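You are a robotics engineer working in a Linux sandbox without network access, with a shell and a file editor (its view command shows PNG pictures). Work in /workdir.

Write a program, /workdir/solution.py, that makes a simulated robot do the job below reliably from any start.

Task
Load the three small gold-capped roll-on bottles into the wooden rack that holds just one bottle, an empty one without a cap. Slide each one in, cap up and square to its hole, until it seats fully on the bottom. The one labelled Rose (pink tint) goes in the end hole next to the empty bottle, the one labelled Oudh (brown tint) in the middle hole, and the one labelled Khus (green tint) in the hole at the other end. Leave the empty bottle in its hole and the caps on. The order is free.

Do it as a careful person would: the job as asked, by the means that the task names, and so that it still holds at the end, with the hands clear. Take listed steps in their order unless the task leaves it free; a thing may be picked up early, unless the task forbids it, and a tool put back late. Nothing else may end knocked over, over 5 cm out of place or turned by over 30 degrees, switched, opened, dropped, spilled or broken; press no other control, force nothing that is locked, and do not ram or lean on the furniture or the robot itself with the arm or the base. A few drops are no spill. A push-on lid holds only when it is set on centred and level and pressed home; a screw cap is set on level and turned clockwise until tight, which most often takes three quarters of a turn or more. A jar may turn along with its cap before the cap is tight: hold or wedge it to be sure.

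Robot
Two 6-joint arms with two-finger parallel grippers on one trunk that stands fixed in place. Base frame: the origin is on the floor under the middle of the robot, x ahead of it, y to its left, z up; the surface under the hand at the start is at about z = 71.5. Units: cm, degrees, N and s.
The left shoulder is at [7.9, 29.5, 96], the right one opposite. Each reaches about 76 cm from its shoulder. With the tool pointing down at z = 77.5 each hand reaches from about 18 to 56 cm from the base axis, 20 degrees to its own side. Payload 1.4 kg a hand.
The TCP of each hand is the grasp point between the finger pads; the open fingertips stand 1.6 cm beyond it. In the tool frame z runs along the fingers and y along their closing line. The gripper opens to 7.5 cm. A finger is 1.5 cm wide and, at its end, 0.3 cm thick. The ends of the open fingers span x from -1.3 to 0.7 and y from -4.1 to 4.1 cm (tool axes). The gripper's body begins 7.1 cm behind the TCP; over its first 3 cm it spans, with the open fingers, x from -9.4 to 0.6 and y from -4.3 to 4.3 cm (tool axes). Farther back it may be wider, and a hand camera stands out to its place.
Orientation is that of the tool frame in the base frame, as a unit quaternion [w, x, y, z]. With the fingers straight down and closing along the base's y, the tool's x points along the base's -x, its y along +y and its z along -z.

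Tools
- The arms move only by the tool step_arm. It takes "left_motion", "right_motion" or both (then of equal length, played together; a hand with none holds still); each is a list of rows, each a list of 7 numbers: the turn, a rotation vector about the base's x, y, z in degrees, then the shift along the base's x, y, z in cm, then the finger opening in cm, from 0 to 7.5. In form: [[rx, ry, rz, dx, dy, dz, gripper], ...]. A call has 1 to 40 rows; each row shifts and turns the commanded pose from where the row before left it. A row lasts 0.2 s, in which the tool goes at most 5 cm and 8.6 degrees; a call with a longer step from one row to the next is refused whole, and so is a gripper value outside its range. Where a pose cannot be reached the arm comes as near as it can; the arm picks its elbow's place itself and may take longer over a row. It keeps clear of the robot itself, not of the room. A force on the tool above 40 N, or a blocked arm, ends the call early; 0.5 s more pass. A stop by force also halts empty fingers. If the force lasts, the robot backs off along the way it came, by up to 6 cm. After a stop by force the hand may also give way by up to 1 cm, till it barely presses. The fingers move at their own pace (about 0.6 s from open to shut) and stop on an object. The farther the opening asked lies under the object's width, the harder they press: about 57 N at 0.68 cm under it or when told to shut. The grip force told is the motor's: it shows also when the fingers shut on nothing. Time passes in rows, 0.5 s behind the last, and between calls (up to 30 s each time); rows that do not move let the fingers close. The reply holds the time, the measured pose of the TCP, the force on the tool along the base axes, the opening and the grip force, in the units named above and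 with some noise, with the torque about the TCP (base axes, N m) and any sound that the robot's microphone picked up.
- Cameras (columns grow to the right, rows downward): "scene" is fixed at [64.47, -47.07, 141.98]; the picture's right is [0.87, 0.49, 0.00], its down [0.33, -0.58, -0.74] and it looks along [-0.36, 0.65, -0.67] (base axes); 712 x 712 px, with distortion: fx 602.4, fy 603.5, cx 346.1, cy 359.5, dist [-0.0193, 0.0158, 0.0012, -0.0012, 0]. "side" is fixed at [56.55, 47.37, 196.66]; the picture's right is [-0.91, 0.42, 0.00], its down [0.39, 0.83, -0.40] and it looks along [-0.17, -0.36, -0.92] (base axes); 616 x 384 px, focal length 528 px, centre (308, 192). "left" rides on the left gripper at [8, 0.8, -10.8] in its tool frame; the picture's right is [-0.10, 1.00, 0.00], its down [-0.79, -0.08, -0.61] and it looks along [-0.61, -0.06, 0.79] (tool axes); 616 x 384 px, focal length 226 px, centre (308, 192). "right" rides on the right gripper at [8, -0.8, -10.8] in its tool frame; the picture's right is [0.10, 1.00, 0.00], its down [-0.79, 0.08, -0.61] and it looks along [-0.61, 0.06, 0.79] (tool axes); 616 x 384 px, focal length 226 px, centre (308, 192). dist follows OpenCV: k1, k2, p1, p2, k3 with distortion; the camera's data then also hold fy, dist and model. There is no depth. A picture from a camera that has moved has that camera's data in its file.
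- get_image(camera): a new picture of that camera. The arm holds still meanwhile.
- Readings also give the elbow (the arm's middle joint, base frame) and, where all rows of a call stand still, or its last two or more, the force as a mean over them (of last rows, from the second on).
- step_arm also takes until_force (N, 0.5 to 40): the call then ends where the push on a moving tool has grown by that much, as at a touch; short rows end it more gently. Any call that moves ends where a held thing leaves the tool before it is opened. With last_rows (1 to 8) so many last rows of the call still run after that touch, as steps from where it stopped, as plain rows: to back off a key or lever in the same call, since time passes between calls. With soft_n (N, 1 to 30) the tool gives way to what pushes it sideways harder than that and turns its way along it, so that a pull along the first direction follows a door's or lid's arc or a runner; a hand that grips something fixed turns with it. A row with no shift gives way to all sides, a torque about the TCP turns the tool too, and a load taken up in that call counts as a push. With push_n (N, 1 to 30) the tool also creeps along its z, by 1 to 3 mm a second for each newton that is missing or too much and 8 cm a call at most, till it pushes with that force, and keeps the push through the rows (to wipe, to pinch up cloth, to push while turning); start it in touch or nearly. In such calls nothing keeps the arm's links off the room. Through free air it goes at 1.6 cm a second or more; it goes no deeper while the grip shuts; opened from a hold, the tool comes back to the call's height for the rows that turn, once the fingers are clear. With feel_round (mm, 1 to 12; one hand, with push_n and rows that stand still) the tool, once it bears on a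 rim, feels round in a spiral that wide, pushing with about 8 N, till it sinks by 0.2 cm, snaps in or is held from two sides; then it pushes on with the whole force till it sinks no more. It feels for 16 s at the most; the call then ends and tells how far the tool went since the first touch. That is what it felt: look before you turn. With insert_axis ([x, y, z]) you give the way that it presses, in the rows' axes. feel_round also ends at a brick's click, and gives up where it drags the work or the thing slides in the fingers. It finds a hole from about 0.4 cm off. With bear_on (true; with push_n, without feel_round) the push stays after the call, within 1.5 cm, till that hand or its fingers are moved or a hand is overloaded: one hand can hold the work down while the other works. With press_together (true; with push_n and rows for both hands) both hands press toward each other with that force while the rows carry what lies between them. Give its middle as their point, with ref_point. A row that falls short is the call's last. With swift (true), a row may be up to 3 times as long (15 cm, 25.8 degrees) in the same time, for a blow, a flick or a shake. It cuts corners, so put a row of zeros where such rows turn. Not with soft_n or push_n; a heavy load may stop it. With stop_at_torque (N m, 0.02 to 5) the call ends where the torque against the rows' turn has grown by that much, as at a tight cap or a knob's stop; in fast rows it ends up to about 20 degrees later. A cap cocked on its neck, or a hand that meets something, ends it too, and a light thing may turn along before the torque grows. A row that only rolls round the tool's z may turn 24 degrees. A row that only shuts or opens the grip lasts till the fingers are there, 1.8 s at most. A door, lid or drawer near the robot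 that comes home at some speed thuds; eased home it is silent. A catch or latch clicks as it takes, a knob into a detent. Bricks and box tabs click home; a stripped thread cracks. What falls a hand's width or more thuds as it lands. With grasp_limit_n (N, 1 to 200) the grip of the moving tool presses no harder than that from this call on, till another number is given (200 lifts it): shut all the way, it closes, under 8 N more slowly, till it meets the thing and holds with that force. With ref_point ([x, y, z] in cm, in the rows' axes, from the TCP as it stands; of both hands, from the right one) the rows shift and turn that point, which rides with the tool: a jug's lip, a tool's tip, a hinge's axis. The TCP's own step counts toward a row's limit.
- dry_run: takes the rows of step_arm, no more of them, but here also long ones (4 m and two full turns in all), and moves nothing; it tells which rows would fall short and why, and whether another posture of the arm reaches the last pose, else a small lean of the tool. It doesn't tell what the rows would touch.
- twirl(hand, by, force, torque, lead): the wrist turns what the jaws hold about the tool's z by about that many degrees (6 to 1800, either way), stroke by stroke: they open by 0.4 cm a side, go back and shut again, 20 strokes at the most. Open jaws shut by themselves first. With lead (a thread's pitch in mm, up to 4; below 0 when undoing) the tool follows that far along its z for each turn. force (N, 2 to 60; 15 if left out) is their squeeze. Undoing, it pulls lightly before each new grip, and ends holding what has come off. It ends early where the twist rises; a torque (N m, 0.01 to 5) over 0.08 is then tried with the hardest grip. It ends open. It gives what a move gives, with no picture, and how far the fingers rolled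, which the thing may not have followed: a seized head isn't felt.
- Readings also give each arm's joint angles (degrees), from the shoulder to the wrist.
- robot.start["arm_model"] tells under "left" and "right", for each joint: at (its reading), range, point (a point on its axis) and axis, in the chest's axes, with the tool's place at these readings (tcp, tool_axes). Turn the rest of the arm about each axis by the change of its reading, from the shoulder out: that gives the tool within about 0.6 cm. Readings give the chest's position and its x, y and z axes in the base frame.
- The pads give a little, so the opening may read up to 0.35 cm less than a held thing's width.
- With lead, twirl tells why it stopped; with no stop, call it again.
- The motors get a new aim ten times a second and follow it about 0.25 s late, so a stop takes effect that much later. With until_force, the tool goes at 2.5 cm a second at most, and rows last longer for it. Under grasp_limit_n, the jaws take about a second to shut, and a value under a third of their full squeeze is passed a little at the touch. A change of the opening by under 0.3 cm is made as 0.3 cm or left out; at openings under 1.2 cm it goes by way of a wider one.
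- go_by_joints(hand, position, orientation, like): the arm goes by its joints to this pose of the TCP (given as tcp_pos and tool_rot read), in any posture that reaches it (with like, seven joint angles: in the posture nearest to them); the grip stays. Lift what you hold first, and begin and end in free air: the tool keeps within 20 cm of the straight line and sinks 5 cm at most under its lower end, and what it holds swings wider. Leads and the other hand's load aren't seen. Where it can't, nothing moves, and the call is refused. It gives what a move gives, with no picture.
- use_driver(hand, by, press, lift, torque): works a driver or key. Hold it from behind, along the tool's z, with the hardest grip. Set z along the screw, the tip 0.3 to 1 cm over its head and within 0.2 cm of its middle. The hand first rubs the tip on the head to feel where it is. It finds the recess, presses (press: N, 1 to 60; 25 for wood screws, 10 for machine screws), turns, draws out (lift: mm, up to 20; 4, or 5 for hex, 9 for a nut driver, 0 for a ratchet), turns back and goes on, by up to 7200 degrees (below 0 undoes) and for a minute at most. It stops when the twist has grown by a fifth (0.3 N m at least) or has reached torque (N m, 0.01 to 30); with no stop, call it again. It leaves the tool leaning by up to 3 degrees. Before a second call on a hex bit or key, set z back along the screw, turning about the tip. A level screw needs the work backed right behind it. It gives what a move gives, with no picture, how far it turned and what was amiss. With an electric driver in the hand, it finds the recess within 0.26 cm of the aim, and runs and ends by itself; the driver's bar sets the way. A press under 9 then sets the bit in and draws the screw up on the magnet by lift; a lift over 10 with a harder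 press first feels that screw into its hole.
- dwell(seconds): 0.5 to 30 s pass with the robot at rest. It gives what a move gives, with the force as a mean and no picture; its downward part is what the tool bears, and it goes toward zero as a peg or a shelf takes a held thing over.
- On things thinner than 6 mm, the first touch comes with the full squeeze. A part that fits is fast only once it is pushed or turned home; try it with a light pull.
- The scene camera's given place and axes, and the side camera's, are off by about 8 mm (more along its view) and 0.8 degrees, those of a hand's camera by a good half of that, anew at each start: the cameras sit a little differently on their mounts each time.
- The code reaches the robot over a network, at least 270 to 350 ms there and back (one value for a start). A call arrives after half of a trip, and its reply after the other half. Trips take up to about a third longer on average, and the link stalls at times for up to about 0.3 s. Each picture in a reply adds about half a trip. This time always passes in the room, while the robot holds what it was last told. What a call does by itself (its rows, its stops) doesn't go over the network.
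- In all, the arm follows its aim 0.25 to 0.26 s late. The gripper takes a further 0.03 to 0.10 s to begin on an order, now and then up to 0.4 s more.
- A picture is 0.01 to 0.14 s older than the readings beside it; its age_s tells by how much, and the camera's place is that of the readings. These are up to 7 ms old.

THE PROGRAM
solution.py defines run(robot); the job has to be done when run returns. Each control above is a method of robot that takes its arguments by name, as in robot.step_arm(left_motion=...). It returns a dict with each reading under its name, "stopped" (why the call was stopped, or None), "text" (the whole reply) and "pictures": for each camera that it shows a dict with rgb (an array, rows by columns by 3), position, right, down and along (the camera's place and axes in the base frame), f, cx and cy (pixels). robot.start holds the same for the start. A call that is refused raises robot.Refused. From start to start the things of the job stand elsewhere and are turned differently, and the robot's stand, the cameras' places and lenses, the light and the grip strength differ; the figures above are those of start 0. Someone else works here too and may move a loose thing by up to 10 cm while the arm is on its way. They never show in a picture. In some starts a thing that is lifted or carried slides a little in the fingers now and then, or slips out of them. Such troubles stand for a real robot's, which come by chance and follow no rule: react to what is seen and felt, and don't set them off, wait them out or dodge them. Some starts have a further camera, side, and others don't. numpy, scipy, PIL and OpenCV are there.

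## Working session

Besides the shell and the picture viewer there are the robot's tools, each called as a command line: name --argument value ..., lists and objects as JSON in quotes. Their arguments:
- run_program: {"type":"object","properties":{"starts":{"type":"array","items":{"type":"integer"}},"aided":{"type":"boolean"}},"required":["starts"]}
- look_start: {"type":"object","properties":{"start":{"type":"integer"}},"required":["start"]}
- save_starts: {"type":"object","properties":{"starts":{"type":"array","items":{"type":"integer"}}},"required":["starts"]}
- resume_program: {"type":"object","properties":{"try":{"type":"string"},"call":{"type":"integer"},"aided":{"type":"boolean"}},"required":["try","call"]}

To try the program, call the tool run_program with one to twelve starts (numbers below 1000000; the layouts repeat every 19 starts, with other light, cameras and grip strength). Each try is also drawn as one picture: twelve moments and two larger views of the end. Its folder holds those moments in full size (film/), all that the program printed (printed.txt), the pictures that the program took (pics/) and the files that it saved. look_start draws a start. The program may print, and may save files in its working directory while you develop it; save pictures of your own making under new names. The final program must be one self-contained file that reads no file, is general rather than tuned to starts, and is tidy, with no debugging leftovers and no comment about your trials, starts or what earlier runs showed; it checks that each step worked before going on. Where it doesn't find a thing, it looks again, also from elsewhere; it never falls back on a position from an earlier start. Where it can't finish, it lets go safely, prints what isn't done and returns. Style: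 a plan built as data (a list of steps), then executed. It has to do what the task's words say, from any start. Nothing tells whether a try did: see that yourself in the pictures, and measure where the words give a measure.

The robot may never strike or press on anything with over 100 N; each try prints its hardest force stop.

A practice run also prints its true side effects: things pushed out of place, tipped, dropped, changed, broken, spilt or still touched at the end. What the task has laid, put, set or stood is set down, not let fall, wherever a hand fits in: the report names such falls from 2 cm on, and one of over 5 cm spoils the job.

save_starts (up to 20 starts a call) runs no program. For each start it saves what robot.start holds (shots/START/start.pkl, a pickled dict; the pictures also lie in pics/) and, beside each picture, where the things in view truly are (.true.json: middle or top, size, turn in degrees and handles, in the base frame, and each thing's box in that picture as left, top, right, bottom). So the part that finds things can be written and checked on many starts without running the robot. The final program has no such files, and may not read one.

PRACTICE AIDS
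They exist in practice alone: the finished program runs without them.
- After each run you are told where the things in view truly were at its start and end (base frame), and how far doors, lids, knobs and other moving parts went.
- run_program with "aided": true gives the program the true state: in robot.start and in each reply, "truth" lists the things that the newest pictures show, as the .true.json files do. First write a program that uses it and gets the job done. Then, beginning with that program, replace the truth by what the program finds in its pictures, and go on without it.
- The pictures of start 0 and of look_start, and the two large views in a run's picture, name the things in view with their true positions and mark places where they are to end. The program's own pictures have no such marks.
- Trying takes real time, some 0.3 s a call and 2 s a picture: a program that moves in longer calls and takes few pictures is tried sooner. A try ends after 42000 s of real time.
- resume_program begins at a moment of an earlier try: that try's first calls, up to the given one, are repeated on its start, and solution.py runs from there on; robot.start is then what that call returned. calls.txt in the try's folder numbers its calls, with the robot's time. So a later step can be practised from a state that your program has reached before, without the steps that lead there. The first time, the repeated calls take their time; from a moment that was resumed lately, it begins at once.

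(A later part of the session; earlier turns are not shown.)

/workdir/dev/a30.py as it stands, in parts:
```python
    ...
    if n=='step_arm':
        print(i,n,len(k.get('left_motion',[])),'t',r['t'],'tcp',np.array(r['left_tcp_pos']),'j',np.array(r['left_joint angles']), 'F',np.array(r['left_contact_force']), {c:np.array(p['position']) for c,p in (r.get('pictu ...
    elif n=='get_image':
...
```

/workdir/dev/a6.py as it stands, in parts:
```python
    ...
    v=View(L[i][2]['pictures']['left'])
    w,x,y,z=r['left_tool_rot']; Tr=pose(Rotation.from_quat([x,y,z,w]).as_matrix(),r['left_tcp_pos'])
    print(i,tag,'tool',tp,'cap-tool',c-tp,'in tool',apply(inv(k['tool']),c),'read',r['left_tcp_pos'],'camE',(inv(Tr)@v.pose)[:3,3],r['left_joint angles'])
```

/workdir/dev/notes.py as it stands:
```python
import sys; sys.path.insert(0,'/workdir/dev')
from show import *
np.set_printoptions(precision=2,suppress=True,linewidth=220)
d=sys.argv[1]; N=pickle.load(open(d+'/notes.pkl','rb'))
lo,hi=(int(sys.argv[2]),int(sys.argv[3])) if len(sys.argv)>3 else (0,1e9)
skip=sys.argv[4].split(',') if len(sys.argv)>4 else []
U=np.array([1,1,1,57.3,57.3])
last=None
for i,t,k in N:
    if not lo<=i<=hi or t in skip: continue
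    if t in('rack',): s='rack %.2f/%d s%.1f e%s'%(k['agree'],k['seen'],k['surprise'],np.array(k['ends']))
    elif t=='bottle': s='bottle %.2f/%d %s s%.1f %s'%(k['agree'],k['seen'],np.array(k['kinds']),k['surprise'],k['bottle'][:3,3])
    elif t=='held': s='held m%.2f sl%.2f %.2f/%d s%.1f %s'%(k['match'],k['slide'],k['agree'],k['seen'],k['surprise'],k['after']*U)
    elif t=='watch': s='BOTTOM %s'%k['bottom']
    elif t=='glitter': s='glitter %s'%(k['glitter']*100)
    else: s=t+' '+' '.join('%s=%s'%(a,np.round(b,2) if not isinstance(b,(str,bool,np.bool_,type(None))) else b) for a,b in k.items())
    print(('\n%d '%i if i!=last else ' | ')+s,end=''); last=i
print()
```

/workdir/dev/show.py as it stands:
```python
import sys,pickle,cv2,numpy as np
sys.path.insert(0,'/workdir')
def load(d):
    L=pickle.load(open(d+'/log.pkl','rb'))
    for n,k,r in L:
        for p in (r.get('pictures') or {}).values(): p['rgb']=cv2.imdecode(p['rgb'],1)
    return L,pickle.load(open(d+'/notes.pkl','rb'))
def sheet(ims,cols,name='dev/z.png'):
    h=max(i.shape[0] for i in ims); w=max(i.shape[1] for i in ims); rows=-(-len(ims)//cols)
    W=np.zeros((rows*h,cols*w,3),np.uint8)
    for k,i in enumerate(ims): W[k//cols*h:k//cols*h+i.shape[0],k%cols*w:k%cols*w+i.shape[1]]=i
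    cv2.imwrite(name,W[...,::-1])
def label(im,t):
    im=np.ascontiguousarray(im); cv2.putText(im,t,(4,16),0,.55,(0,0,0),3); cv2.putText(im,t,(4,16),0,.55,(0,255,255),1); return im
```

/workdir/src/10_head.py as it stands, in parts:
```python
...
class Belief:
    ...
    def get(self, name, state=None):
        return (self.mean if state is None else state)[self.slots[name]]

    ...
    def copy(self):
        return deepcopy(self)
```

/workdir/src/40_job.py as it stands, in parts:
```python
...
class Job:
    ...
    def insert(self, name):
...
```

```bash
cd /workdir && sed -n 1,330p src/40_job.py
```

```text
# ---------------------------------------------------------------- what the cameras know

class Sight:
    """The places of the rack and of the bottle at hand, measured with a hand's camera."""

    RACK_ENDS = [(side * RACK_OUTLINE.outward[:, 0] > 0.5) & (side * RACK_OUTLINE.points[:, 0] > RACK_HALF[0] - 0.1)
                 & (abs(RACK_OUTLINE.points[:, 1]) > HOLE_HALF + 0.2) for side in (-1, 1)]
    SKIN_STEP = 0.05
    SKIN = np.arange(LABEL_FOOT - 0.3, CAP_TOP + 0.15, SKIN_STEP)

    def __init__(self):
        self.belief, self.lying, self.skin = Belief(), False, None
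        self.belief.reset("table", [TABLE_Z], 0.3)
        for name, size in (("rack", 3), ("resting", 4), ("held", 5)):
            self.belief.reset(name, np.zeros(size), 1)

    def table(self, state=None):
        return self.belief.get("table", state)[0]

    def rack(self, state=None):
        x, y, yaw = self.belief.get("rack", state)
        return pose(turn(yaw * UP), [x, y, self.table(state) + RACK_HEIGHT])

    def mouth(self, hole, state=None):
        return apply(self.rack(state), hole_place(hole))

    def resting(self, state=None):
        x, y, z, yaw = self.belief.get("resting", state)
        return bottle_pose([x, y, self.table(state) + z], direction(yaw) if self.lying else UP)

    def held(self, state=None):
        """The held bottle's pose in the tool frame."""
        *grip, tilt, lean = self.belief.get("held", state)
        return hold_pose(tilt, grip, lean)

    def expect_rack(self, rack):
        self.belief.reset("rack", [*rack[:2, 3], heading_of(rack[:3, 0])], [2, 2, 4 * DEG])

    def expect_bottle(self, bottle, sigma, sigma_height=0.02):
        self.lying = bottle[2, 2] < 0.5
        self.belief.reset("resting", [*bottle[:2, 3], bottle[2, 3] - TABLE_Z, heading_of(bottle[:3, 2])],
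                          [sigma, sigma, sigma_height, 0.15])

    def see_fingers(self, arm):
        fit = fit_outline(arm.look(masked=False), self.belief, lambda state: inv(arm.mount(state)), FINGER_OUTLINE,
                          reaches=(14,) + WIDE, noise=1.5)
        return self.take(fit, agreement(fit) > 0.7)

    def take(self, fit, good):
        if good:
            self.belief.adopt(fit)
        return good

    def track_rack(self, arm, view):
        """Measure the rack where it is expected."""
        fit = fit_outline(view, self.belief, lambda state: inv(arm.eye(state)) @ self.rack(state), RACK_OUTLINE)
        ends = [agreement(fit, end) for end in self.RACK_ENDS if (fit.seen & end).sum() > 3]
        note("rack", agree=agreement(fit), seen=fit.seen.sum(), surprise=fit.surprise, ends=ends)
        return self.take(fit, fit.seen.sum() > 70 and agreement(fit) > 0.7 and fit.surprise < 6
                         and min(ends, default=0) > 0.3)

    def search_rack(self, arm, view, reach):
        """Find the rack within a distance of where it was, also trying it a hole to either side."""
        def place(state):
            return inv(arm.eye(state)) @ self.rack(state)

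        belief, was, fits = self.belief.copy(), self.rack(), []
        belief.loosen("rack", [reach, reach, 0.3])
        (_, found), = search_racks(view, was[:2, 3] - reach, was[:2, 3] + reach, 1, 1)
        if found[:3, 0] @ was[:3, 0] < 0:
            found = found @ pose(turn(np.pi * UP), np.zeros(3))
        for holes in (0, -1, 1):
            seen_as = inv(view.pose) @ shifted(found, holes * HOLE_PITCH * found[:3, 0])
            start, _ = belief.given(lambda state: twist_between(seen_as, place(state)), [0.1, 0.1, 0.02, 0.1, 0.1, 0.2])
            fits.append(fit_outline(view, belief, place, RACK_OUTLINE, start, WIDE))
        fit = max(fits, key=lambda fit: 2 * fit.agree.sum() - fit.seen.sum())
        note("search rack", agree=[agreement(f) for f in fits], seen=[f.seen.sum() for f in fits], surprise=fit.surprise)
        return self.take(fit, fit.seen.sum() > 90 and agreement(fit) > 0.65)

    def fit_bottle(self, arm, view, sunk=0.0):
        """The fit of the resting bottle where it is expected, and how good it is."""
        fit = fit_outline(view, self.belief, lambda state: inv(arm.eye(state)) @ self.resting(state),
                          partial(bottle_outline, sunk=sunk), noise=0.7)
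        note("bottle", kinds=[agreement(fit, fit.outline.kind == k) for k in range(1, 6)], agree=agreement(fit), seen=fit.seen.sum(), surprise=fit.surprise, eye=arm.eye(fit.mean), bottle=self.resting(fit.mean), rack=self.rack(fit.mean), width=arm.width, mount=arm.mount())
        return fit, agreement(fit) * (fit.seen.sum() > 20 and fit.surprise < 6)

    def track_bottle(self, arm, view, sunk=0.0):
        fit, quality = self.fit_bottle(arm, view, sunk)
        return self.take(fit, quality > 0.55)

    def search_bottle(self, arm, view, near, reach, least):
        """The bottles within a distance of a place, each one becoming the resting bottle in its turn."""
        for score, guess in search_bottles(view, near[:2] - reach, near[:2] + reach, [UP], 4):
            note("guess", score=score, at=guess[:3, 3], axis=guess[:3, 2])
            if score < 0.2:
                break
            away, fits = unit((guess - view.pose)[:3, 3] * [1, 1, 0]), []
            for depth in (0, -1, 1, -2, 2, 3):
                self.expect_bottle(shifted(guess, depth * away), 0.6)
                fits.append(self.fit_bottle(arm, view))
            fit, quality = max(fits, key=lambda option: option[1])
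            if self.take(fit, quality > least):
                yield self.resting()

    def grasped(self, arm, view):
        """The resting bottle is now the held one: centred between the pads, otherwise as it rests."""
        def in_tool(state=None):
            bottle = inv(arm.tool(state)) @ self.resting(state)
            tilt = np.arctan2(-bottle[0, 2], -bottle[2, 2])
            x, _, z = -bottle[:3, 3] @ hold_pose(tilt)[:3, :3]
            return np.array([x, z, tilt])

        self.belief.loosen("resting", [0.12, 0.12, 0, 0.05])
        self.track_bottle(arm, view)
        self.skin = skin_of(view, view.pose @ inv(arm.eye()) @ self.resting(), self.SKIN)
        x, z, tilt = in_tool()
        self.belief.reset("held", [x, 0, z, tilt, 0], [1, 0.05, 1, 0.2, 0.6 * DEG])
        self.belief.adopt(self.belief.given(lambda state: self.belief.get("held", state)[[0, 2, 3]] - in_tool(state),
                                            [0.04, 0.04, 0.4 * DEG]))

    def match_skin(self, arm, view, sunk):
        """How well the bottle's look at the grasp is found again, and after what slide and swing."""
        *grip, tilt, lean = self.belief.get("held")
        shown = self.SKIN > sunk + 0.6
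        heights = np.arange(self.SKIN[shown][0] - 3.5, self.SKIN[-1] + 2.5, self.SKIN_STEP)
        options = []
        for swing in np.array([0, -3, 3, -6, 6, -10, 10, -15, 15]) * DEG:
            strip = skin_of(view, view.pose @ inv(arm.mount()) @ hold_pose(tilt + swing, grip, lean), heights)
            match = cv2.matchTemplate(strip, self.skin[shown], cv2.TM_CCOEFF_NORMED)[:, 0]
            options.append((match.max() - 0.5 * abs(swing), self.SKIN[shown][0] - heights[match.argmax()], swing))
        return max(options)

    def track_held(self, arm, view, sunk):
        """Measure the bottle in the fingers, where it may have slid or swung.  Tells whether it is there."""
        def place(state=None):
            return inv(arm.mount(state)) @ self.held(state)

        match, slide, swing = self.match_skin(arm, view, sunk)
        belief, slid = self.belief.copy(), abs(slide) > 0.15 or swing
        belief.loosen("held", [0.01, 0.01, 0.025, 0.1 * DEG, 0.1 * DEG])
        if slid:
            note("slid", match=match, slide=slide, swing=swing / DEG)
            belief.mean[belief.slots["held"]] += [0, 0, slide, swing, 0]
            belief.loosen("held", [0.08, 0.02, 0.15, 0.5 * DEG + abs(swing) / 3, 0.2 * DEG])
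        fit = fit_outline(view, belief, place, partial(bottle_outline, sunk=sunk + max(slide, 0) * (sunk > 0)),
                          reaches=(2, 2, 2), noise=0.7)
        note("held", match=match, slide=slide, agree=agreement(fit), seen=fit.seen.sum(), surprise=fit.surprise, before=self.belief.get("held"), after=self.belief.get("held", fit.mean), mount=arm.mount(fit.mean), width=arm.width, sunk=sunk)
        if match < 0.5 and agreement(fit) < 0.7:
            return False
        if not self.take(fit, agreement(fit) > 0.4):
            self.belief.adopt((belief.mean, belief.cov))
        elif slid and not sunk and agreement(fit) > 0.7:
            self.skin = skin_of(view, view.pose @ place(), self.SKIN)
        return True


def hold_pose(tilt, grip=(0, 0, GRIP_HEIGHT), lean=0.0):
    """A bottle in the tool frame, gripped at a point of its own frame and upright when the tool has that tilt."""
    rotation = turn([0, tilt - np.pi, 0]) @ turn([lean, 0, 0])
    return pose(rotation, -rotation @ grip)


# ---------------------------------------------------------------- the job

Grasp = namedtuple("Grasp", "arm tilt heading")


class Job:
    """The steps of the job.  Each one checks its result and raises Trouble if that is amiss."""

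    SQUEEZE = 30
    APPROACH_OPENING, RELEASE_OPENING = 4.6, 3.0
    DEPTH = RACK_HEIGHT - RACK_FLOOR
    FINE = (0.05, 0.25, 1.2 * DEG)
    PROBES = (-0.12, -0.2, -0.1, -0.35, 0.1, -0.5, 0.3, -0.1)   # aims short of a hole: pressed on a rim, the hand yields outward

    def __init__(self, robot):
        self.robot, self.sight = robot, Sight()
        self.arms = [Arm(robot, hand, self.sight.belief) for hand in HANDS]
        self.arm = None             # the arm that is not parked
        self.holes = {}             # name -> its hole; the empty bottle's is under None
        self.loose = {}             # name -> pose on the table
        self.holding = self.taken_from = None
        self.loaded = []

    # ------------------------------------------------------------ getting about

    def park_both(self):
        for arm in self.arms:
            arm.park()

    def use(self, arm):
        """Bring an arm into play, or none, and park the other."""
        if self.arm not in (None, arm):
            if self.holding:
                raise Trouble("the hand is not free")
            self.arm.park()
        self.arm = arm

    @staticmethod
    def backed_off(arm, goal, target, angle):
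        """A tool pose, shifted to and fro until the target shows at an angle from the middle of the picture."""
        eye = goal @ arm.camera
        ahead = unit(goal[:3, :3] @ [-1, 0, 1] * [1, 1, 0])
        distance = (eye[2, 3] - target[2]) * np.tan(np.arccos(-eye[2, 2]) - angle)
        return shifted(goal, ((target - eye[:3, 3]) @ ahead - distance) * ahead)

    def stand_off(self, arm, goal, target, angle):
        """Go to a pose, backed off so that the target shows if there is room for that."""
        backed_off = self.backed_off(arm, goal, target, angle)
        arm.travel(backed_off if arm.reaches(backed_off) else goal)

    def viewpoint(self, arm, target, tilt, swing=0.0, height=TRAVEL_Z - 1.5):
        """A reachable pose, tilted at least so far, from which the target shows beyond the fingers."""
        for tilt in np.arange(tilt, 64, 4) * DEG:
            above = pose(tool_turn(arm.bearing(target) + swing, tilt), np.r_[target[:2], height])
            goal = self.backed_off(arm, above, target, 22.5 * DEG)
            if arm.reaches(goal):
                return goal
        return None

    def scene(self):
        self.use(None)
        return View(self.robot.get_image(camera="scene")["pictures"]["scene"])

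    def guesses(self, search, least):
        """Places worth a close look: from the scene camera, then from the hands at several lookouts."""
        def good(view):
            return [place for score, place in search(view) if score > least]

        yield from good(self.scene())
        for (swing, tilt), arm in product(((-35, 15), (-10, 35), (-60, 35), (25, 25)), self.arms):
            heading = swing * DEG * HANDS[arm.hand]
            self.use(arm)
            arm.travel(pose(tool_turn(heading, tilt * DEG), np.r_[(arm.shoulder + 32 * direction(heading))[:2], TABLE_Z + 24]))
            yield from good(arm.look())

    # ------------------------------------------------------------ finding things

    def calibrate(self, arm):
        """Look at the rack from several sides, which measures both it and the arm.  Returns the views."""
        self.use(arm)
        arm.opening, views = OPEN, []
        for tilt, swing, height in ((10, 0, 20), (20, 25, 16), (20, -25, 16), (36, 0, 14)):
            goal = self.viewpoint(arm, self.sight.rack()[:3, 3], tilt, swing * DEG, TABLE_Z + height)
            if goal is not None:
                arm.travel(goal)
                self.sight.see_fingers(arm)
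                view = arm.look()
                if (views and self.sight.track_rack(arm, view)) or self.sight.search_rack(arm, view, 13 if views else 8):
                    view.pose = arm.eye()
                    views.append((view, self.sight.rack()))
        arm.calibrated = len(views) > 1
        return views

    def find_rack(self):
        """Find the rack with just one bottle, in a hole next to an end, and deal out the holes."""
        bottles = [place[:3, 3] for _, place in search_bottles(self.scene(), *WORKSPACE, [UP], 2)]
        for guess in self.guesses(lambda view: search_racks(view, *WORKSPACE, 3, 12), 0.5):
            arm = min(self.arms, key=lambda arm: norm(np.array(bottles + [guess[:3, 3]]) - arm.shoulder, axis=1).max())
            self.sight.expect_rack(guess)
            views = self.calibrate(arm)
            if arm.calibrated:
                glitter = np.ma.median(np.ma.masked_invalid([neck_glitter(*view) for view in views]), axis=0).filled(0)
                *_, second, empty = np.argsort(glitter)
                note("glitter", all=[neck_glitter(*view) for view in views], glitter=glitter)
                if empty in (1, HOLES - 2) and glitter[empty] > 1.3 * glitter[second]:
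                    rose = 0 if empty == 1 else HOLES - 1
                    self.holes = {None: empty, "Rose": rose, "Oudh": HOLES // 2, "Khus": HOLES - 1 - rose}
                    return
        raise Trouble("found no rack that holds just one bottle")

    def find_rack_again(self):
        """Look for the rack round its last place, from higher up and from several sides."""
        for swing in (0, 35, -35):
            goal = self.viewpoint(self.arm, self.sight.rack()[:3, 3], 20, swing * DEG, TABLE_Z + 23)
            if goal is not None:
                self.arm.travel(goal)
                if self.sight.search_rack(self.arm, self.arm.look(), 13):
                    return
        raise Trouble("the rack does not show")

    def ready(self, arm):
        self.use(arm)
        if not arm.calibrated:
            self.calibrate(arm)
        if not arm.calibrated:
            raise Trouble(f"the {arm.hand} hand does not see the rack")

    def is_new(self, bottle, found=()):
        """Whether a bottle is neither in the rack nor one of those known."""
        middle = apply(bottle, MIDDLE)
        return ((abs(apply(inv(self.sight.rack()), middle)[:2]) > RACK_HALF).any()
                and all(norm(apply(other, MIDDLE) - middle) > 2.2 for other in [*self.loose.values(), *found]))

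    def new_bottle(self, view, near, reach, found=(), least=0.6):
        """The pose and tint of a new bottle that a view shows within a distance of a place, or None."""
        for bottle in self.sight.search_bottle(self.arm, view, near, reach, least):
            if self.is_new(bottle, found):
                view.pose = self.arm.eye()
                note("tint", tint=tint_of(view, bottle), at=bottle[:3, 3])
                return bottle, tint_of(view, bottle)
        return None

    def find_bottles(self):
        """Look closely at each likely place until the missing bottles are found, and name them by their tints."""
        missing, bottles, tints = [name for name in TINTS if name not in [*self.loose, *self.loaded]], [], []
        for guess in self.guesses(lambda view: search_bottles(view, *WORKSPACE, [UP], 6), 0.25):
            middle = apply(guess, MIDDLE)
            arm = next((arm for arm in sorted(self.arms, key=lambda arm: not arm.calibrated)
                        if self.viewpoint(arm, middle, 24) is not None), None)
            if arm is None or not self.is_new(guess, bottles):
                continue
            self.ready(arm)
            arm.travel(self.viewpoint(arm, middle, 24))
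            found = self.new_bottle(arm.look(), middle, 7, bottles)
            if found:
                bottles.append(found[0])
                tints.append(found[1])
            if len(bottles) == len(missing):
                break
        names = min(permutations(missing, len(bottles)),
                    key=lambda names: sum(norm(tint - TINTS[name]) ** 2 for name, tint in zip(names, tints)))
        self.loose.update(zip(names, bottles))

    # ------------------------------------------------------------ choosing a grasp

    def obstacles(self, name):
```

```bash
cd /workdir && sed -n 331,640p src/40_job.py
```

```text
        """All else in the way, as upright cylinders (x, y, radius, top)."""
        holes = [self.sight.mouth(hole) for hole in range(HOLES)]
        result = [(x, y, RACK_HALF[1] + 0.5, z) for x, y, z in holes]
        for other in self.holes.keys() - {name}:
            x, y, z = holes[self.holes[other]]
            result.append((x, y, RADIUS, z - self.DEPTH + (CAP_TOP if other else BARE_TOP)))
        for other, bottle in self.loose.items():
            if other != name:
                result += [(x, y, RADIUS, z + RADIUS) for x, y, z in apply(bottle, np.outer((1, 4, 7), UP))]
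        return np.array(result)

    def room_for(self, arm, goal, opening, obstacles):
        """Whether the arm reaches a pose from above, with fingers and camera clear of the obstacles."""
        balls = np.array([[*arm.camera[:3, 3], 3.0], [4, 0, -10, 2.6]]
                         + [[x, side * (opening / 2 + y), z, radius] for side in (-1, 1)
                            for x, y, z, radius in ((0, 0.2, 1, 0.7), (-0.6, 0.4, -1, 0.9), (-2, 0.9, -4, 2))])
        centres, radii = apply(goal, balls[:, :3])[:, None], balls[:, 3:]
        beside = norm(centres[..., :2] - obstacles[:, :2], axis=-1) - obstacles[:, 2]
        above = centres[..., 2] - obstacles[:, 3]
        return (np.hypot(np.maximum(beside, 0), np.maximum(above, 0)) > radii).all() and arm.reaches(goal)

    def seatings(self, name, arm, held):
        """A function that, for the heading at which a bottle is taken, gives the cost and the heading of seating it."""
        floor, obstacles = self.sight.mouth(self.holes[name]) - self.DEPTH * UP, self.obstacles(name)
        across, bearing = heading_of(self.sight.rack()[:3, 1]), arm.bearing(floor)

        @lru_cache(None)
        def has_room(heading):
            return self.room_for(arm, pose(turn(heading * UP), floor) @ inv(held), self.RELEASE_OPENING, obstacles)

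        def handiest(taken_at):
            options = [(0.6 * abs(wrap(heading - taken_at)) + 0.3 * abs(heading - bearing)
                        + 0.15 * abs(wrap(heading - across, np.pi)), heading)
                       for heading in bearing + np.arange(-80, 81, 10) * DEG]
            return next((option for option in sorted(options) if has_room(option[1])), (np.inf, None))

        return handiest

    def choose_grasp(self, name):
        """The handiest arm, tilt and heading with which a bottle can be both taken and seated."""
        bottle, obstacles, best = self.loose[name], self.obstacles(name), (np.inf, None)
        seating = {(arm, tilt): self.seatings(name, arm, hold_pose(tilt))
                   for arm, tilt in product(self.arms, np.arange(30, 59, 4) * DEG)}
        options = [(tilt - 30 * DEG + 0.3 * abs(swing) + (0 if arm.calibrated else 35 * DEG),
                    Grasp(arm, tilt, arm.bearing(bottle[:3, 3]) + swing))
                   for (arm, tilt), swing in product(seating, np.arange(-60, 61, 10) * DEG)]
        for cost, grasp in sorted(options, key=lambda option: option[0]):
            if cost > best[0]:
                break
            cost += seating[grasp.arm, grasp.tilt](grasp.heading)[0]
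            if cost < best[0] and self.room_for(grasp.arm, grasp_pose(bottle, grasp), self.APPROACH_OPENING, obstacles):
                best = cost, grasp
        if best[1] is None:
            raise Trouble("it is out of reach")
        return best[1]

    # ------------------------------------------------------------ picking up

    def spot(self, name):
        """Measure a loose bottle from here, wherever near its last place it is.  Returns how far it was off."""
        arm, sight = self.arm, self.sight
        view = arm.look()
        was = self.loose.pop(name)
        if sight.track_rack(arm, view):
            view.pose = arm.eye()
        sight.belief.loosen("resting", [0.06, 0.06, 0, 0])
        fit, quality = sight.fit_bottle(arm, view)
        for reach in (3, 14) if quality < 0.72 else ():
            found = self.new_bottle(view, was[:3, 3], reach, least=max(0.6, quality + 0.12))
            if found and may_be(name, found[1]):
                break
        else:
            if not sight.take(fit, quality > 0.48):
                raise Trouble("it is not where it was")
        self.loose[name] = sight.resting()
        return norm((self.loose[name] - was)[:3, 3])

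    def pick(self, name):
        if self.holding == name:
            return
        if self.holding:
            raise Trouble("the hand is not free")
        if name not in self.loose:
            self.find_bottles()
        if name not in self.loose:
            raise Trouble("it is nowhere to be seen")
        grasp = self.choose_grasp(name)
        arm, sight = grasp.arm, self.sight
        print(f"{name}: {arm.hand} hand, tilt {grasp.tilt / DEG:.0f}, heading {grasp.heading / DEG:.0f}")
        self.ready(arm)
        sight.expect_bottle(self.loose[name], 0.4)

        def goal(shift=np.zeros(3)):
            return shifted(grasp_pose(sight.resting(), grasp), shift)

        def look_again(tolerance):
            if self.spot(name) > tolerance:
                raise Trouble("it has been moved")

        arm.opening = self.APPROACH_OPENING
        self.stand_off(arm, goal(6.5 * UP), apply(sight.resting(), MIDDLE), 22.5 * DEG)
        look_again(2.5)
        arm.move(goal(6.5 * UP), goal(3.4 * UP), pace=1.2)
        look_again(1.5)
        arm.move(goal(0.2 * UP), pace=0.7)
        for slack in np.linspace(0.12, 0.25, 7):
            look_again(1.0)
            miss = apply(inv(arm.tool()), goal()[:3, 3])
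            note("pick miss", miss=miss)
            if abs(miss[1]) < slack and norm(miss) < 3 * slack:
                break
            arm.nudge(goal(), np.zeros(3), (0.08, 0.2, 1.5 * DEG))
        else:
            raise Trouble("the fingers do not get round its cap")
        arm.grip(0, grasp_limit_n=self.SQUEEZE)
        if abs(arm.width - 2 * CAP_RADIUS) > 0.4:
            arm.grip(self.APPROACH_OPENING)
            raise Trouble("the fingers missed its cap")
        sight.grasped(arm, arm.look())
        self.holding, self.taken_from = name, pose(turn(grasp.heading * UP), self.loose.pop(name)[:3, 3])
        arm.move(shifted(arm.tool(), 2 * UP), pace=0.8)
        self.check_hold(arm.look())

    def check_hold(self, view, sunk=0.0):
        if self.arm.width < RADIUS:
            raise Trouble("it has slipped out")
        if not self.sight.track_held(self.arm, view, sunk):
            raise Trouble("it does not show in the fingers")

    # ------------------------------------------------------------ seating

    def bottom(self, hole, state=None):
        """Where the held bottle's bottom is, from the middle of a hole's mouth."""
        return (self.arm.tool(state) @ self.sight.held(state))[:3, 3] - self.sight.mouth(hole, state)

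    def watch(self, hole):
        """Measure both the rack and the held bottle, and return bottom(hole)."""
        arm, sight, was = self.arm, self.sight, self.sight.mouth(hole)
        view = arm.look()
        self.check_hold(view, max(0, -self.bottom(hole)[2]))
        if not (sight.track_rack(arm, view) or sight.search_rack(arm, view, 13)):
            self.find_rack_again()
            raise Trouble("the rack was lost from view")
        note("watch", bottom=self.bottom(hole), eye=arm.eye(), rack=sight.rack(), bottle=arm.tool() @ sight.held(), lead=arm.aim - arm.joints)
        if norm(sight.mouth(hole) - was) > 2:
            raise Trouble("the rack has been moved")
        return self.bottom(hole)

    def insert(self, name):
        arm, sight, hole = self.arm, self.sight, self.holes[name]
        _, heading = self.seatings(name, arm, sight.held())(heading_of(self.taken_from[:3, 0]))
        if heading is None:
            self.find_rack_again()
            raise Trouble("its hole is out of reach")
        outward = direction(arm.bearing(sight.mouth(hole)))

        def goal(height, off=0.0):
            return pose(turn(heading * UP), sight.mouth(hole) + height * UP + off * outward) @ inv(sight.held())

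        def step_to(height, off=0.0, free=True):
            arm.nudge(goal(height, off), sight.held()[:3, 3], self.FINE, free)
            if not free:
                sight.belief.loosen("rack", [0.1, 0.1, 0.5 * DEG])
            return self.watch(hole)

        self.stand_off(arm, goal(8.5), sight.mouth(hole), 28 * DEG)
        self.watch(hole)
        arm.move(goal(6.5))
        for off in self.PROBES:
            arm.move(goal(1.8, off), pace=1.0)
            self.watch(hole)
            step_to(1.1, off)
            for _ in range(6):
                bottom = step_to(0.5, off)
                if norm((bottom - off * outward)[:2]) < 0.13 and bottom[2] < 0.85:
                    break
            if step_to(-0.9, off, free=False)[2] < -0.5 or step_to(-0.9, off, free=False)[2] < -0.5:
                break
            note("on the rim")
        else:
            raise Trouble("it does not go into its hole")
        height = step_to(-self.DEPTH, free=False)[2]
        for _ in range(5):
            before, height = height, step_to(height - 0.7, free=False)[2]
            if before - height < 0.15 and height < 0.4 - self.DEPTH:
                return
        raise Trouble("it does not reach the bottom")

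    def let_go(self):
        self.arm.relax()
        self.arm.grip(self.RELEASE_OPENING)
        self.holding = None
        self.arm.move(shifted(self.arm.tool(), 4 * UP), pace=0.8)

    def release(self, name):
        self.let_go()
        self.loaded.append(name)
        self.check_seated([name], self.arm.look())

    def seated(self, name, view):
        """Whether a view shows a capped bottle standing on the floor of the hole for that name."""
        arm, sight = self.arm, self.sight
        x, y, _ = sight.mouth(self.holes[name])
        sight.expect_bottle(bottle_pose([x, y, TABLE_Z + RACK_FLOOR], UP), 0.15, 0.4)
        found = sight.track_bottle(arm, view, self.DEPTH)
        note("seated", found=found, at=sight.resting()[:3, 3] - sight.mouth(self.holes[name]))
        return found and sight.resting()[2, 3] < sight.table() + RACK_FLOOR + 0.5

    def check_seated(self, names, view=None):
        """See that the named bottles stand in their holes, if need be from several sides."""
        arm, sight = self.arm, self.sight

        def views():
            if view is not None:
                yield view
            for swing in (0, 30, -30):
                goal = self.viewpoint(arm, sight.rack()[:3, 3], 32, swing * DEG)
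                if goal is not None:
                    arm.travel(goal)
                    yield arm.look()

        for seen in views():
            if sight.track_rack(arm, seen) or sight.search_rack(arm, seen, 13):
                names = [name for name in names if not self.seated(name, seen)]
            if not names:
                return
        self.loaded = [name for name in self.loaded if name not in names]
        raise Trouble(" and ".join(names) + " not seen standing in the rack")

    def put_back(self):
        """Stand a bottle that is still held on the table again, where it was taken."""
        if self.holding:
            arm, sight, name = self.arm, self.sight, self.holding
            arm.travel(shifted(self.taken_from, 3 * UP) @ inv(sight.held()))
            sight.track_held(arm, arm.look(), 0)
            arm.move(shifted(self.taken_from, -0.4 * UP) @ inv(sight.held()), pace=0.4)
            self.loose[name] = bottle_pose(self.taken_from[:3, 3], UP)
            self.let_go()

    def recover(self):
        """Get the hand up and clear after trouble."""
        arm = self.arm
        if self.holding and arm.width < RADIUS:
            self.holding = None
        if arm is not None:
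            if not self.holding:
                arm.opening = max(arm.opening, self.RELEASE_OPENING)
            arm.move(raised(arm.tool()), pace=1.2)
            arm.start_afresh()


def grasp_pose(bottle, grasp):
    return pose(turn(grasp.heading * UP), bottle[:3, 3]) @ inv(hold_pose(grasp.tilt))


# ---------------------------------------------------------------- the plan

Step = namedtuple("Step", "aim actions tries")


def attempt(job, aim, actions):
    try:
        for action in actions:
            action()
    except (Trouble, job.robot.Refused) as trouble:
        print(f"{aim}: {trouble}")
        note("trouble", text=str(trouble))
        return False
    return True


def carry_out(job, step):
    for _ in range(step.tries):
        if attempt(job, step.aim, step.actions):
            return True
        attempt(job, "back off", [job.recover])
    return False


def loading_plan(job):
    """Steps for the bottles that are not in the rack yet, the nearest to it first."""
    def distance(name):
        return norm(job.loose[name][:3, 3] - job.sight.rack()[:3, 3]) if name in job.loose else np.inf

    plan = []
    for name in sorted(TINTS.keys() - set(job.loaded), key=distance):
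        plan += [Step(f"load {name}", [partial(action, name) for action in (job.pick, job.insert, job.release)], 4),
                 Step(f"put {name} back", [job.put_back], 2)]
    return plan + [Step("check the rack", [lambda: job.check_seated(job.loaded)], 1)]


def run(robot):
    job = Job(robot)
    survey = [Step("clear the view", [job.park_both], 2),
              Step("find the rack", [job.find_rack], 2),
              Step("find the bottles", [job.find_bottles], 2)]
    if all(carry_out(job, step) for step in survey):
        for _ in range(2):
            for step in loading_plan(job):
                carry_out(job, step)
            if len(job.loaded) == len(TINTS):
                break
    carry_out(job, Step("clear the hands", [partial(job.use, None)], 2))
    undone = [name for name in TINTS if name not in job.loaded]
    print("Not loaded: " + ", ".join(undone) if undone else "All three bottles are seated.")
```

```bash
cd /workdir && cat runs/014_start42/printed.txt; python3 dev/notes.py runs/014_start42 150 205 | cut -c1-260 | head -80; cat dev/a9.py
```

```text
Khus: left hand, tilt 50, heading -94
load Khus: the rack was lost from view
load Khus: the rack was lost from view
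load Khus: the rack was lost from view
load Khus: the rack was lost from view
Oudh: left hand, tilt 30, heading -63
Rose: left hand, tilt 30, heading -23
Khus: left hand, tilt 30, heading -65
All three bottles are seated.

151 bottle 0.74/34 [0.4  0.8  0.93 0.   0.6 ] s3.2 [41.91 -5.39 71.46]
153 held m0.89 sl0.00 0.86/36 s2.7 [ 0.03 -0.    5.51 49.84 -0.14]
157 slid match=0.73 slide=2.65 swing=0.0 | held m0.73 sl2.65 0.89/47 s2.8 [ 0.02 -0.01  8.16 49.66 -0.19] | rack 0.76/155 s2.1 e[0.5] | BOTTOM [-0.01 12.43  5.47]
160 held m0.97 sl0.00 0.79/47 s2.9 [ 0.05 -0.01  8.15 49.59 -0.31] | rack 0.86/59 s2.3 e[0.5] | search rack agree=[0.2  0.16 0.18] seen=[182 152 207] surprise=5.14
163 search rack agree=[0.83 0.66 0.67] seen=[220 220 220] surprise=1.38 | trouble text=the rack was lost from view
169 held m0.97 sl0.00 0.87/47 s2.8 [ 0.06 -0.01  8.15 49.53 -0.4 ] | rack 0.75/172 s2.2 e[0.5] | BOTTOM [-0.04 16.69  8.33]
172 held m0.96 sl0.00 0.85/47 s2.8 [ 0.07 -0.02  8.14 49.5  -0.4 ] | rack 0.86/63 s2.6 e[0.67] | search rack agree=[0.21 0.17 0.24] seen=[187 155 210] surprise=5.47
175 search rack agree=[0.81 0.64 0.65] seen=[220 220 220] surprise=1.38 | trouble text=the rack was lost from view
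181 held m0.97 sl0.00 0.89/47 s2.8 [ 0.08 -0.02  8.14 49.43 -0.45] | rack 0.75/172 s1.8 e[0.5] | BOTTOM [-0.04 16.65  8.28]
184 held m0.96 sl0.00 0.83/47 s2.8 [ 0.09 -0.02  8.14 49.39 -0.46] | rack 0.89/61 s2.4 e[0.67] | search rack agree=[0.22 0.21 0.18] seen=[184 148 208] surprise=5.69
187 search rack agree=[0.82 0.63 0.64] seen=[220 220 220] surprise=1.23 | trouble text=the rack was lost from view
193 held m0.97 sl0.00 0.87/47 s2.8 [ 0.1  -0.02  8.14 49.36 -0.52] | rack 0.73/174 s1.7 e[0.33] | BOTTOM [-0.07 16.68  8.23]
196 held m0.96 sl0.00 0.81/47 s2.9 [ 0.11 -0.03  8.13 49.31 -0.5 ] | rack 0.87/60 s2.3 e[0.67] | search rack agree=[0.23 0.24 0.17] seen=[184 150 208] surprise=5.19
199 search rack agree=[0.81 0.65 0.65] seen=[220 220 220] surprise=1.18 | trouble text=the rack was lost from view
203 held m0.89 sl0.00 0.85/47 s2.8 [ 0.12 -0.03  8.13 49.26 -0.5 ]
import sys; sys.path.insert(0,'dev')
from show import *
L,N=load(sys.argv[1])
ims=[]
for i in map(int,sys.argv[2:]):
    for c,p in L[i][2]['pictures'].items(): ims.append(label(p['rgb'],'%d %s'%(i,c)))
sheet(ims,3 if len(ims)>4 else 2)
```

```bash
cd /workdir && python3 dev/a9.py runs/014_start42 153 157 160 163
```

```text
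(no output)
```

View /workdir/dev/z.png

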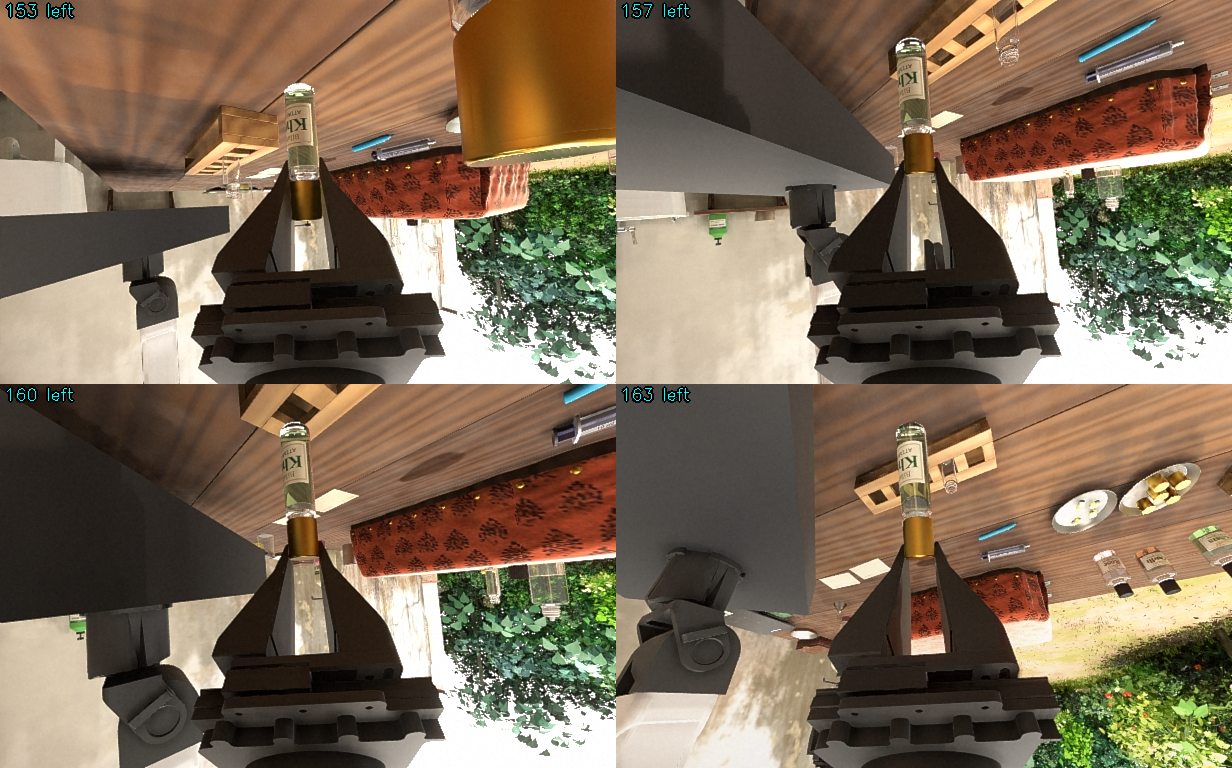

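```bash
cd /workdir && cat dev/show.py | head -40; python3 - <<'E'
import sys; sys.path.insert(0,'dev')
from show import *
L,N=load('runs/014_start42')
prev=None
for i,(n,k,r) in enumerate(L):
    if n=='dry_run':
        print(i, 'BODY' if "robot's body" in r['text'] else 'ok', end='; ')
print()
E
ls shots | head -30; ls dev
```

```text
import sys,pickle,cv2,numpy as np
sys.path.insert(0,'/workdir')
def load(d):
    L=pickle.load(open(d+'/log.pkl','rb'))
    for n,k,r in L:
        for p in (r.get('pictures') or {}).values(): p['rgb']=cv2.imdecode(p['rgb'],1)
    return L,pickle.load(open(d+'/notes.pkl','rb'))
def sheet(ims,cols,name='dev/z.png'):
    h=max(i.shape[0] for i in ims); w=max(i.shape[1] for i in ims); rows=-(-len(ims)//cols)
    W=np.zeros((rows*h,cols*w,3),np.uint8)
    for k,i in enumerate(ims): W[k//cols*h:k//cols*h+i.shape[0],k%cols*w:k%cols*w+i.shape[1]]=i
    cv2.imwrite(name,W[...,::-1])
def label(im,t):
    im=np.ascontiguousarray(im); cv2.putText(im,t,(4,16),0,.55,(0,0,0),3); cv2.putText(im,t,(4,16),0,.55,(0,255,255),1); return im
5 ok; 9 ok; 13 ok; 17 ok; 29 BODY; 30 BODY; 31 BODY; 32 BODY; 33 BODY; 34 BODY; 35 BODY; 36 BODY; 37 BODY; 38 BODY; 39 BODY; 40 BODY; 41 BODY; 42 BODY; 43 BODY; 44 BODY; 45 BODY; 46 BODY; 47 BODY; 48 BODY; 49 BODY; 50 BODY; 51 BODY; 52 BODY; 53 BODY; 54 BODY; 55 BODY; 56 BODY; 57 BODY; 58 BODY; 59 BODY; 60 BODY; 61 BODY; 62 BODY; 63 BODY; 64 BODY; 65 BODY; 66 BODY; 67 BODY; 68 BODY; 69 BODY; 70 BODY; 71 BODY; 72 BODY; 73 BODY; 74 BODY; 75 ok; 76 BODY; 77 BODY; 78 BODY; 79 BODY; 80 BODY; 81 BODY; 82 BODY; 83 ok; 84 BODY; 85 BODY; 86 BODY; 87 BODY; 88 BODY; 89 BODY; 90 BODY; 91 ok; 92 BODY; 93 BODY; 94 BODY; 95 BODY; 96 BODY; 97 BODY; 98 BODY; 99 ok; 100 BODY; 101 BODY; 102 BODY; 103 BODY; 104 ok; 105 BODY; 106 BODY; 107 BODY;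 108 BODY; 109 BODY; 110 ok; 111 BODY; 112 BODY; 113 BODY; 114 BODY; 115 BODY; 116 BODY; 117 ok; 118 BODY; 119 BODY; 120 BODY; 121 BODY; 122 BODY; 123 BODY; 124 BODY; 125 ok; 126 BODY; 127 BODY; 128 ok; 129 BODY; 130 BODY; 131 BODY; 132 ok; 133 BODY; 134 ok; 135 BODY; 136 BODY; 137 BODY; 138 BODY; 139 ok; 154 ok; 155 ok; 161 ok; 166 ok; 167 ok; 173 ok; 178 ok; 179 ok; 185 ok; 190 ok; 191 ok; 197 ok; 208 ok; 209 BODY; 210 BODY; 211 BODY; 212 ok; 213 BODY; 214 BODY; 215 BODY; 216 BODY; 217 ok; 218 BODY; 219 BODY; 220 BODY; 221 BODY; 232 ok; 233 ok; 253 ok; 254 ok; 255 ok; 256 ok; 257 ok; 258 ok; 259 ok; 260 ok; 261 ok; 262 ok; 263 ok; 264 ok; 275 ok; 276 ok; 318 ok; 321 BODY; 322 BODY; 323 BODY; 324 ok; 325 BODY; 326 BODY; 327 BODY; 328 BODY; 329 ok; 330 BODY; 331 BODY; 332 BODY; 333 BODY; 334 BODY; 335 ok; 336 BODY; 337 ok; 338 BODY; 339 BODY; 340 BODY; 341 ok; 352 ok; 353 ok; 373 ok; 
0
1
10
11
12
13
14
15
16
17
18
2
3
4
5
6
7
8
9
a1.py
a10.py
a11.py
a12.py
a13.py
a14.py
a15.py
a16.py
a17.py
a18.py
a19.py
a2.py
a20.py
a3.py
a30.py
a31.py
a4.py
a5.py
a6.py
a7.py
a8.py
a9.py
brief.py
brief2.py
build.sh
common.py
eyes.pkl
hook.py
lib.py
notes.py
p1.py
p10.py
p11.py
p2.py
p3.py
p4.py
p5.py
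rest.pkl
sheet0.png
sheet1.png
sheet2.png
sheet3.png
show.py
t1.py
t2.py
t3.py
tab.py
truth.py
z.png
z2.png
z2.py
zoom.py
```

```bash
cd /workdir && for r in runs/012_* runs/014_*; do s=${r##*start}; echo -n "$r ($((s%19))): "; grep -E "hand, tilt" $r/printed.txt | sed -e 's/ hand, tilt//; s/, heading//' | tr '\n' ';'; echo; done
```

```text
runs/012_start27 (8): Khus: left 30 -47;Oudh: left 30 -44;Rose: left 30 -37;
runs/012_start28 (9): Khus: left 38 -52;Oudh: left 34 -41;Rose: left 42 -43;
runs/012_start29 (10): Khus: left 42 -101;Oudh: left 30 -46;Rose: left 30 -36;
runs/012_start30 (11): Khus: left 30 -41;Oudh: left 30 -50;Rose: left 30 -21;
runs/012_start31 (12): Khus: left 30 -46;Oudh: left 30 -44;Rose: left 30 -44;
runs/012_start32 (13): Khus: left 30 -34;Oudh: left 30 -42;Rose: left 30 -34;
runs/012_start33 (14): Khus: left 30 -38;Oudh: left 30 -47;Rose: left 34 -30;
runs/012_start34 (15): Khus: left 30 -45;Oudh: left 30 -26;Rose: left 50 -19;Rose: left 54 -20;
runs/012_start35 (16): Khus: left 30 -35;Oudh: left 30 -43;Rose: left 30 -45;
runs/012_start36 (17): Khus: left 30 -39;Oudh: left 30 -48;Rose: left 34 -31;
runs/012_start37 (18): Khus: right 42 24;Oudh: left 34 -34;Rose: left 54 -28;Rose: left 46 -29;Rose: left 50 -20;
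runs/012_start38 (0): Khus: left 30 -46;Oudh: left 30 -43;Rose: left 30 -36;
runs/014_start40 (2): Khus: left 42 -98;Oudh: left 30 -54;Rose: left 30 -25;
runs/014_start42 (4): Khus: left 50 -94;Oudh: left 30 -63;Rose: left 30 -23;Khus: left 30 -65;
runs/014_start45 (7): Khus: left 30 -46;Oudh: left 34 -26;Rose: left 54 -9;
runs/014_start47 (9): Khus: left 38 -51;Oudh: left 34 -51;Rose: left 42 -43;
runs/014_start53 (15): Khus: left 30 -46;Oudh: left 34 -25;Rose: left 50 -9;
runs/014_start56 (18): Khus: left 30 -46;Oudh: left 34 -26;Rose: left 50 -10;
runs/014_start57 (0): Khus: left 30 -46;Oudh: left 30 -24;Rose: left 30 -27;
runs/014_start61 (4): Khus: left 46 -94;Oudh: left 30 -62;Rose: left 30 -22;
runs/014_start64 (7): Khus: left 30 -46;Oudh: left 34 -26;Rose: left 54 -10;
runs/014_start72 (15): Khus: left 30 -46;Oudh: left 34 -26;Rose: left 50 -9;
```

```bash
cd /workdir && cat > dev/a40.py <<'E'
import sys; sys.path.insert(0,'dev')
from show import *
from scipy.spatial.transform import Rotation as R
L,N=load(sys.argv[1]); lo,hi=int(sys.argv[2]),int(sys.argv[3])
rot=None
for i,(n,k,r) in enumerate(L):
    if n=='dry_run':
        if lo<=i<=hi:
            rows=k.get('left_motion'); 
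            Rm=rot; p=pos.copy()
            for row in rows:
                Rm=R.from_rotvec(np.array(row[:3]),degrees=True).as_matrix()@Rm; p=p+row[3:6]
            z=Rm[:,2]; tilt=np.degrees(np.arccos(-z[2])); hd=np.degrees(np.arctan2(z[1],z[0]))
            print(i,'tilt %.0f hd %.0f'%(tilt,hd),np.round(p,1), r['text'].replace('\n',' | ')[:230] if "body" in r['text'] else 'ok')
    elif 'left_tcp_pos' in r:
        q=r['left_tool_rot']; rot=R.from_quat(q[1:]+q[:1] if isinstance(q,list) else np.roll(q,-1)).as_matrix(); pos=np.array(r['left_tcp_pos'])
E
python3 dev/a40.py runs/014_start42 29 139 | cut -c1-120 | awk 'NR<=14 || /ok$/'; python3 dev/a40.py runs/014_start42 29 30;  python3 dev/a40.py runs/014_start42 318 341 | cut -c1-100
```

```text
29 tilt 30 hd -54 [ 22.8 -22.9  78.3] left hand would fall short: row 2 (row 2: the arm would meet the robot's body; sho
30 tilt 30 hd -43 [ 22.7 -22.9  78.2] left hand would fall short: row 2 (row 2: the arm would meet the robot's body; sho
31 tilt 30 hd -64 [ 22.8 -22.9  78.3] left hand would fall short: row 2 (row 2: the arm would meet the robot's body; sho
32 tilt 31 hd -74 [ 22.8 -23.   78.3] left hand would fall short: row 2 (row 2: the arm would meet the robot's body; sho
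33 tilt 30 hd -33 [ 22.7 -22.8  78.3] left hand would fall short: row 2 (row 2: the arm would meet the robot's body; sho
34 tilt 31 hd -84 [ 22.8 -23.   78.3] left hand would fall short: row 2 (row 2: the arm would meet the robot's body; sho
35 tilt 31 hd -94 [ 22.8 -23.   78.3] left hand would fall short: row 2 (row 2: the arm would meet the robot's body; sho
36 tilt 32 hd -104 [ 22.8 -23.1  78.3] left hand would fall short: row 2 (row 2: the arm would meet the robot's body; sh
37 tilt 32 hd -113 [ 22.8 -23.1  78.4] left hand would fall short: row 2 (row 2: the arm would meet the robot's body; sh
38 tilt 32 hd -123 [ 22.8 -23.1  78.4] left hand would fall short: row 2 (row 2: the arm would meet the robot's body; sh
39 tilt 34 hd -53 [ 22.8 -22.9  78.2] left hand would fall short: row 2 (row 2: the arm would meet the robot's body; sho
40 tilt 34 hd -43 [ 22.7 -22.9  78.2] left hand would fall short: row 2 (row 2: the arm would meet the robot's body; sho
41 tilt 34 hd -64 [ 22.8 -23.   78.2] left hand would fall short: row 2 (row 2: the arm would meet the robot's body; sho
42 tilt 35 hd -74 [ 22.8 -23.   78.2] left hand would fall short: row 2 (row 2: the arm would meet the robot's body; sho
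75 tilt 48 hd -113 [ 22.8 -23.2  78.3] ok
83 tilt 52 hd -103 [ 22.8 -23.1  78.2] ok
91 tilt 55 hd -102 [ 22.9 -23.2  78.2] ok
99 tilt 59 hd -102 [ 22.9 -23.2  78.2] ok
29 tilt 30 hd -54 [ 22.8 -22.9  78.3] left hand would fall short: row 2 (row 2: the arm would meet the robot's body; short by 5.1 cm and 0.0 degrees; no clear posture reaches the last pose from here; it does with the tool turned by [-8.0, 11.0, -7.0] degrees about the
30 tilt 30 hd -43 [ 22.7 -22.9  78.2] left hand would fall short: row 2 (row 2: the arm would meet the robot's body; short by 4.7 cm and 0.0 degrees; no clear posture reaches the last pose from here; it does with the tool turned by [-19.0, 18.0, -15.0] degrees about t
318 tilt 31 hd -66 [ 25.1 -12.   85.3] ok
321 tilt 30 hd -53 [ 22.9 -22.9  78.3] left hand would fall short: row 2 (row 2: the arm would meet 
322 tilt 30 hd -43 [ 22.9 -22.9  78.3] left hand would fall short: row 2 (row 2: the arm would meet 
323 tilt 30 hd -63 [ 22.9 -23.   78.3] left hand would fall short: row 2 (row 2: the arm would meet 
324 tilt 31 hd -74 [ 23.  -23.   78.3] ok
325 tilt 29 hd -32 [ 22.8 -22.8  78.3] left hand would fall short: row 2 (row 2: the arm would meet 
326 tilt 34 hd -53 [ 22.9 -23.   78.2] left hand would fall short: row 2 (row 2: the arm would meet 
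327 tilt 34 hd -42 [ 22.9 -22.9  78.2] left hand would fall short: row 2 (row 2: the arm would meet 
328 tilt 34 hd -63 [ 22.9 -23.   78.2] left hand would fall short: row 2 (row 2: the arm would meet 
329 tilt 35 hd -73 [ 23.  -23.1  78.3] ok
330 tilt 29 hd -22 [ 22.7 -22.8  78.3] left hand would fall short: row 2 (row 2: the arm would meet 
331 tilt 33 hd -32 [ 22.8 -22.9  78.2] left hand would fall short: row 2 (row 2: the arm would meet 
332 tilt 38 hd -53 [ 22.9 -23.   78.2] left hand would fall short: row 2 (row 2: the arm would meet 
333 tilt 38 hd -42 [ 22.9 -23.   78.2] left hand would fall short: row 2 (row 2: the arm would meet 
334 tilt 38 hd -63 [ 22.9 -23.1  78.2] left hand would fall short: row 2 (row 2: the arm would meet 
335 tilt 39 hd -73 [ 23.  -23.1  78.2] ok
336 tilt 37 hd -32 [ 22.8 -22.9  78.2] left hand would fall short: row 2 (row 2: the arm would meet 
337 tilt 31 hd -84 [ 23.  -23.1  78.3] ok
338 tilt 42 hd -52 [ 22.9 -23.   78.2] left hand would fall short: row 2 (row 2: the arm would meet 
339 tilt 42 hd -42 [ 22.9 -23.   78.2] left hand would fall short: row 2 (row 2: the arm would meet 
340 tilt 42 hd -62 [ 23.  -23.1  78.2] left hand would fall short: row 2 (row 2: the arm would meet 
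341 tilt 43 hd -73 [ 23.  -23.1  78.2] okTraceback (most recent call last):
  File "/workdir/dev/a40.py", line 11, in <module>
    for row in rows:
               ^^^^
TypeError: 'NoneType' object is not iterable
```

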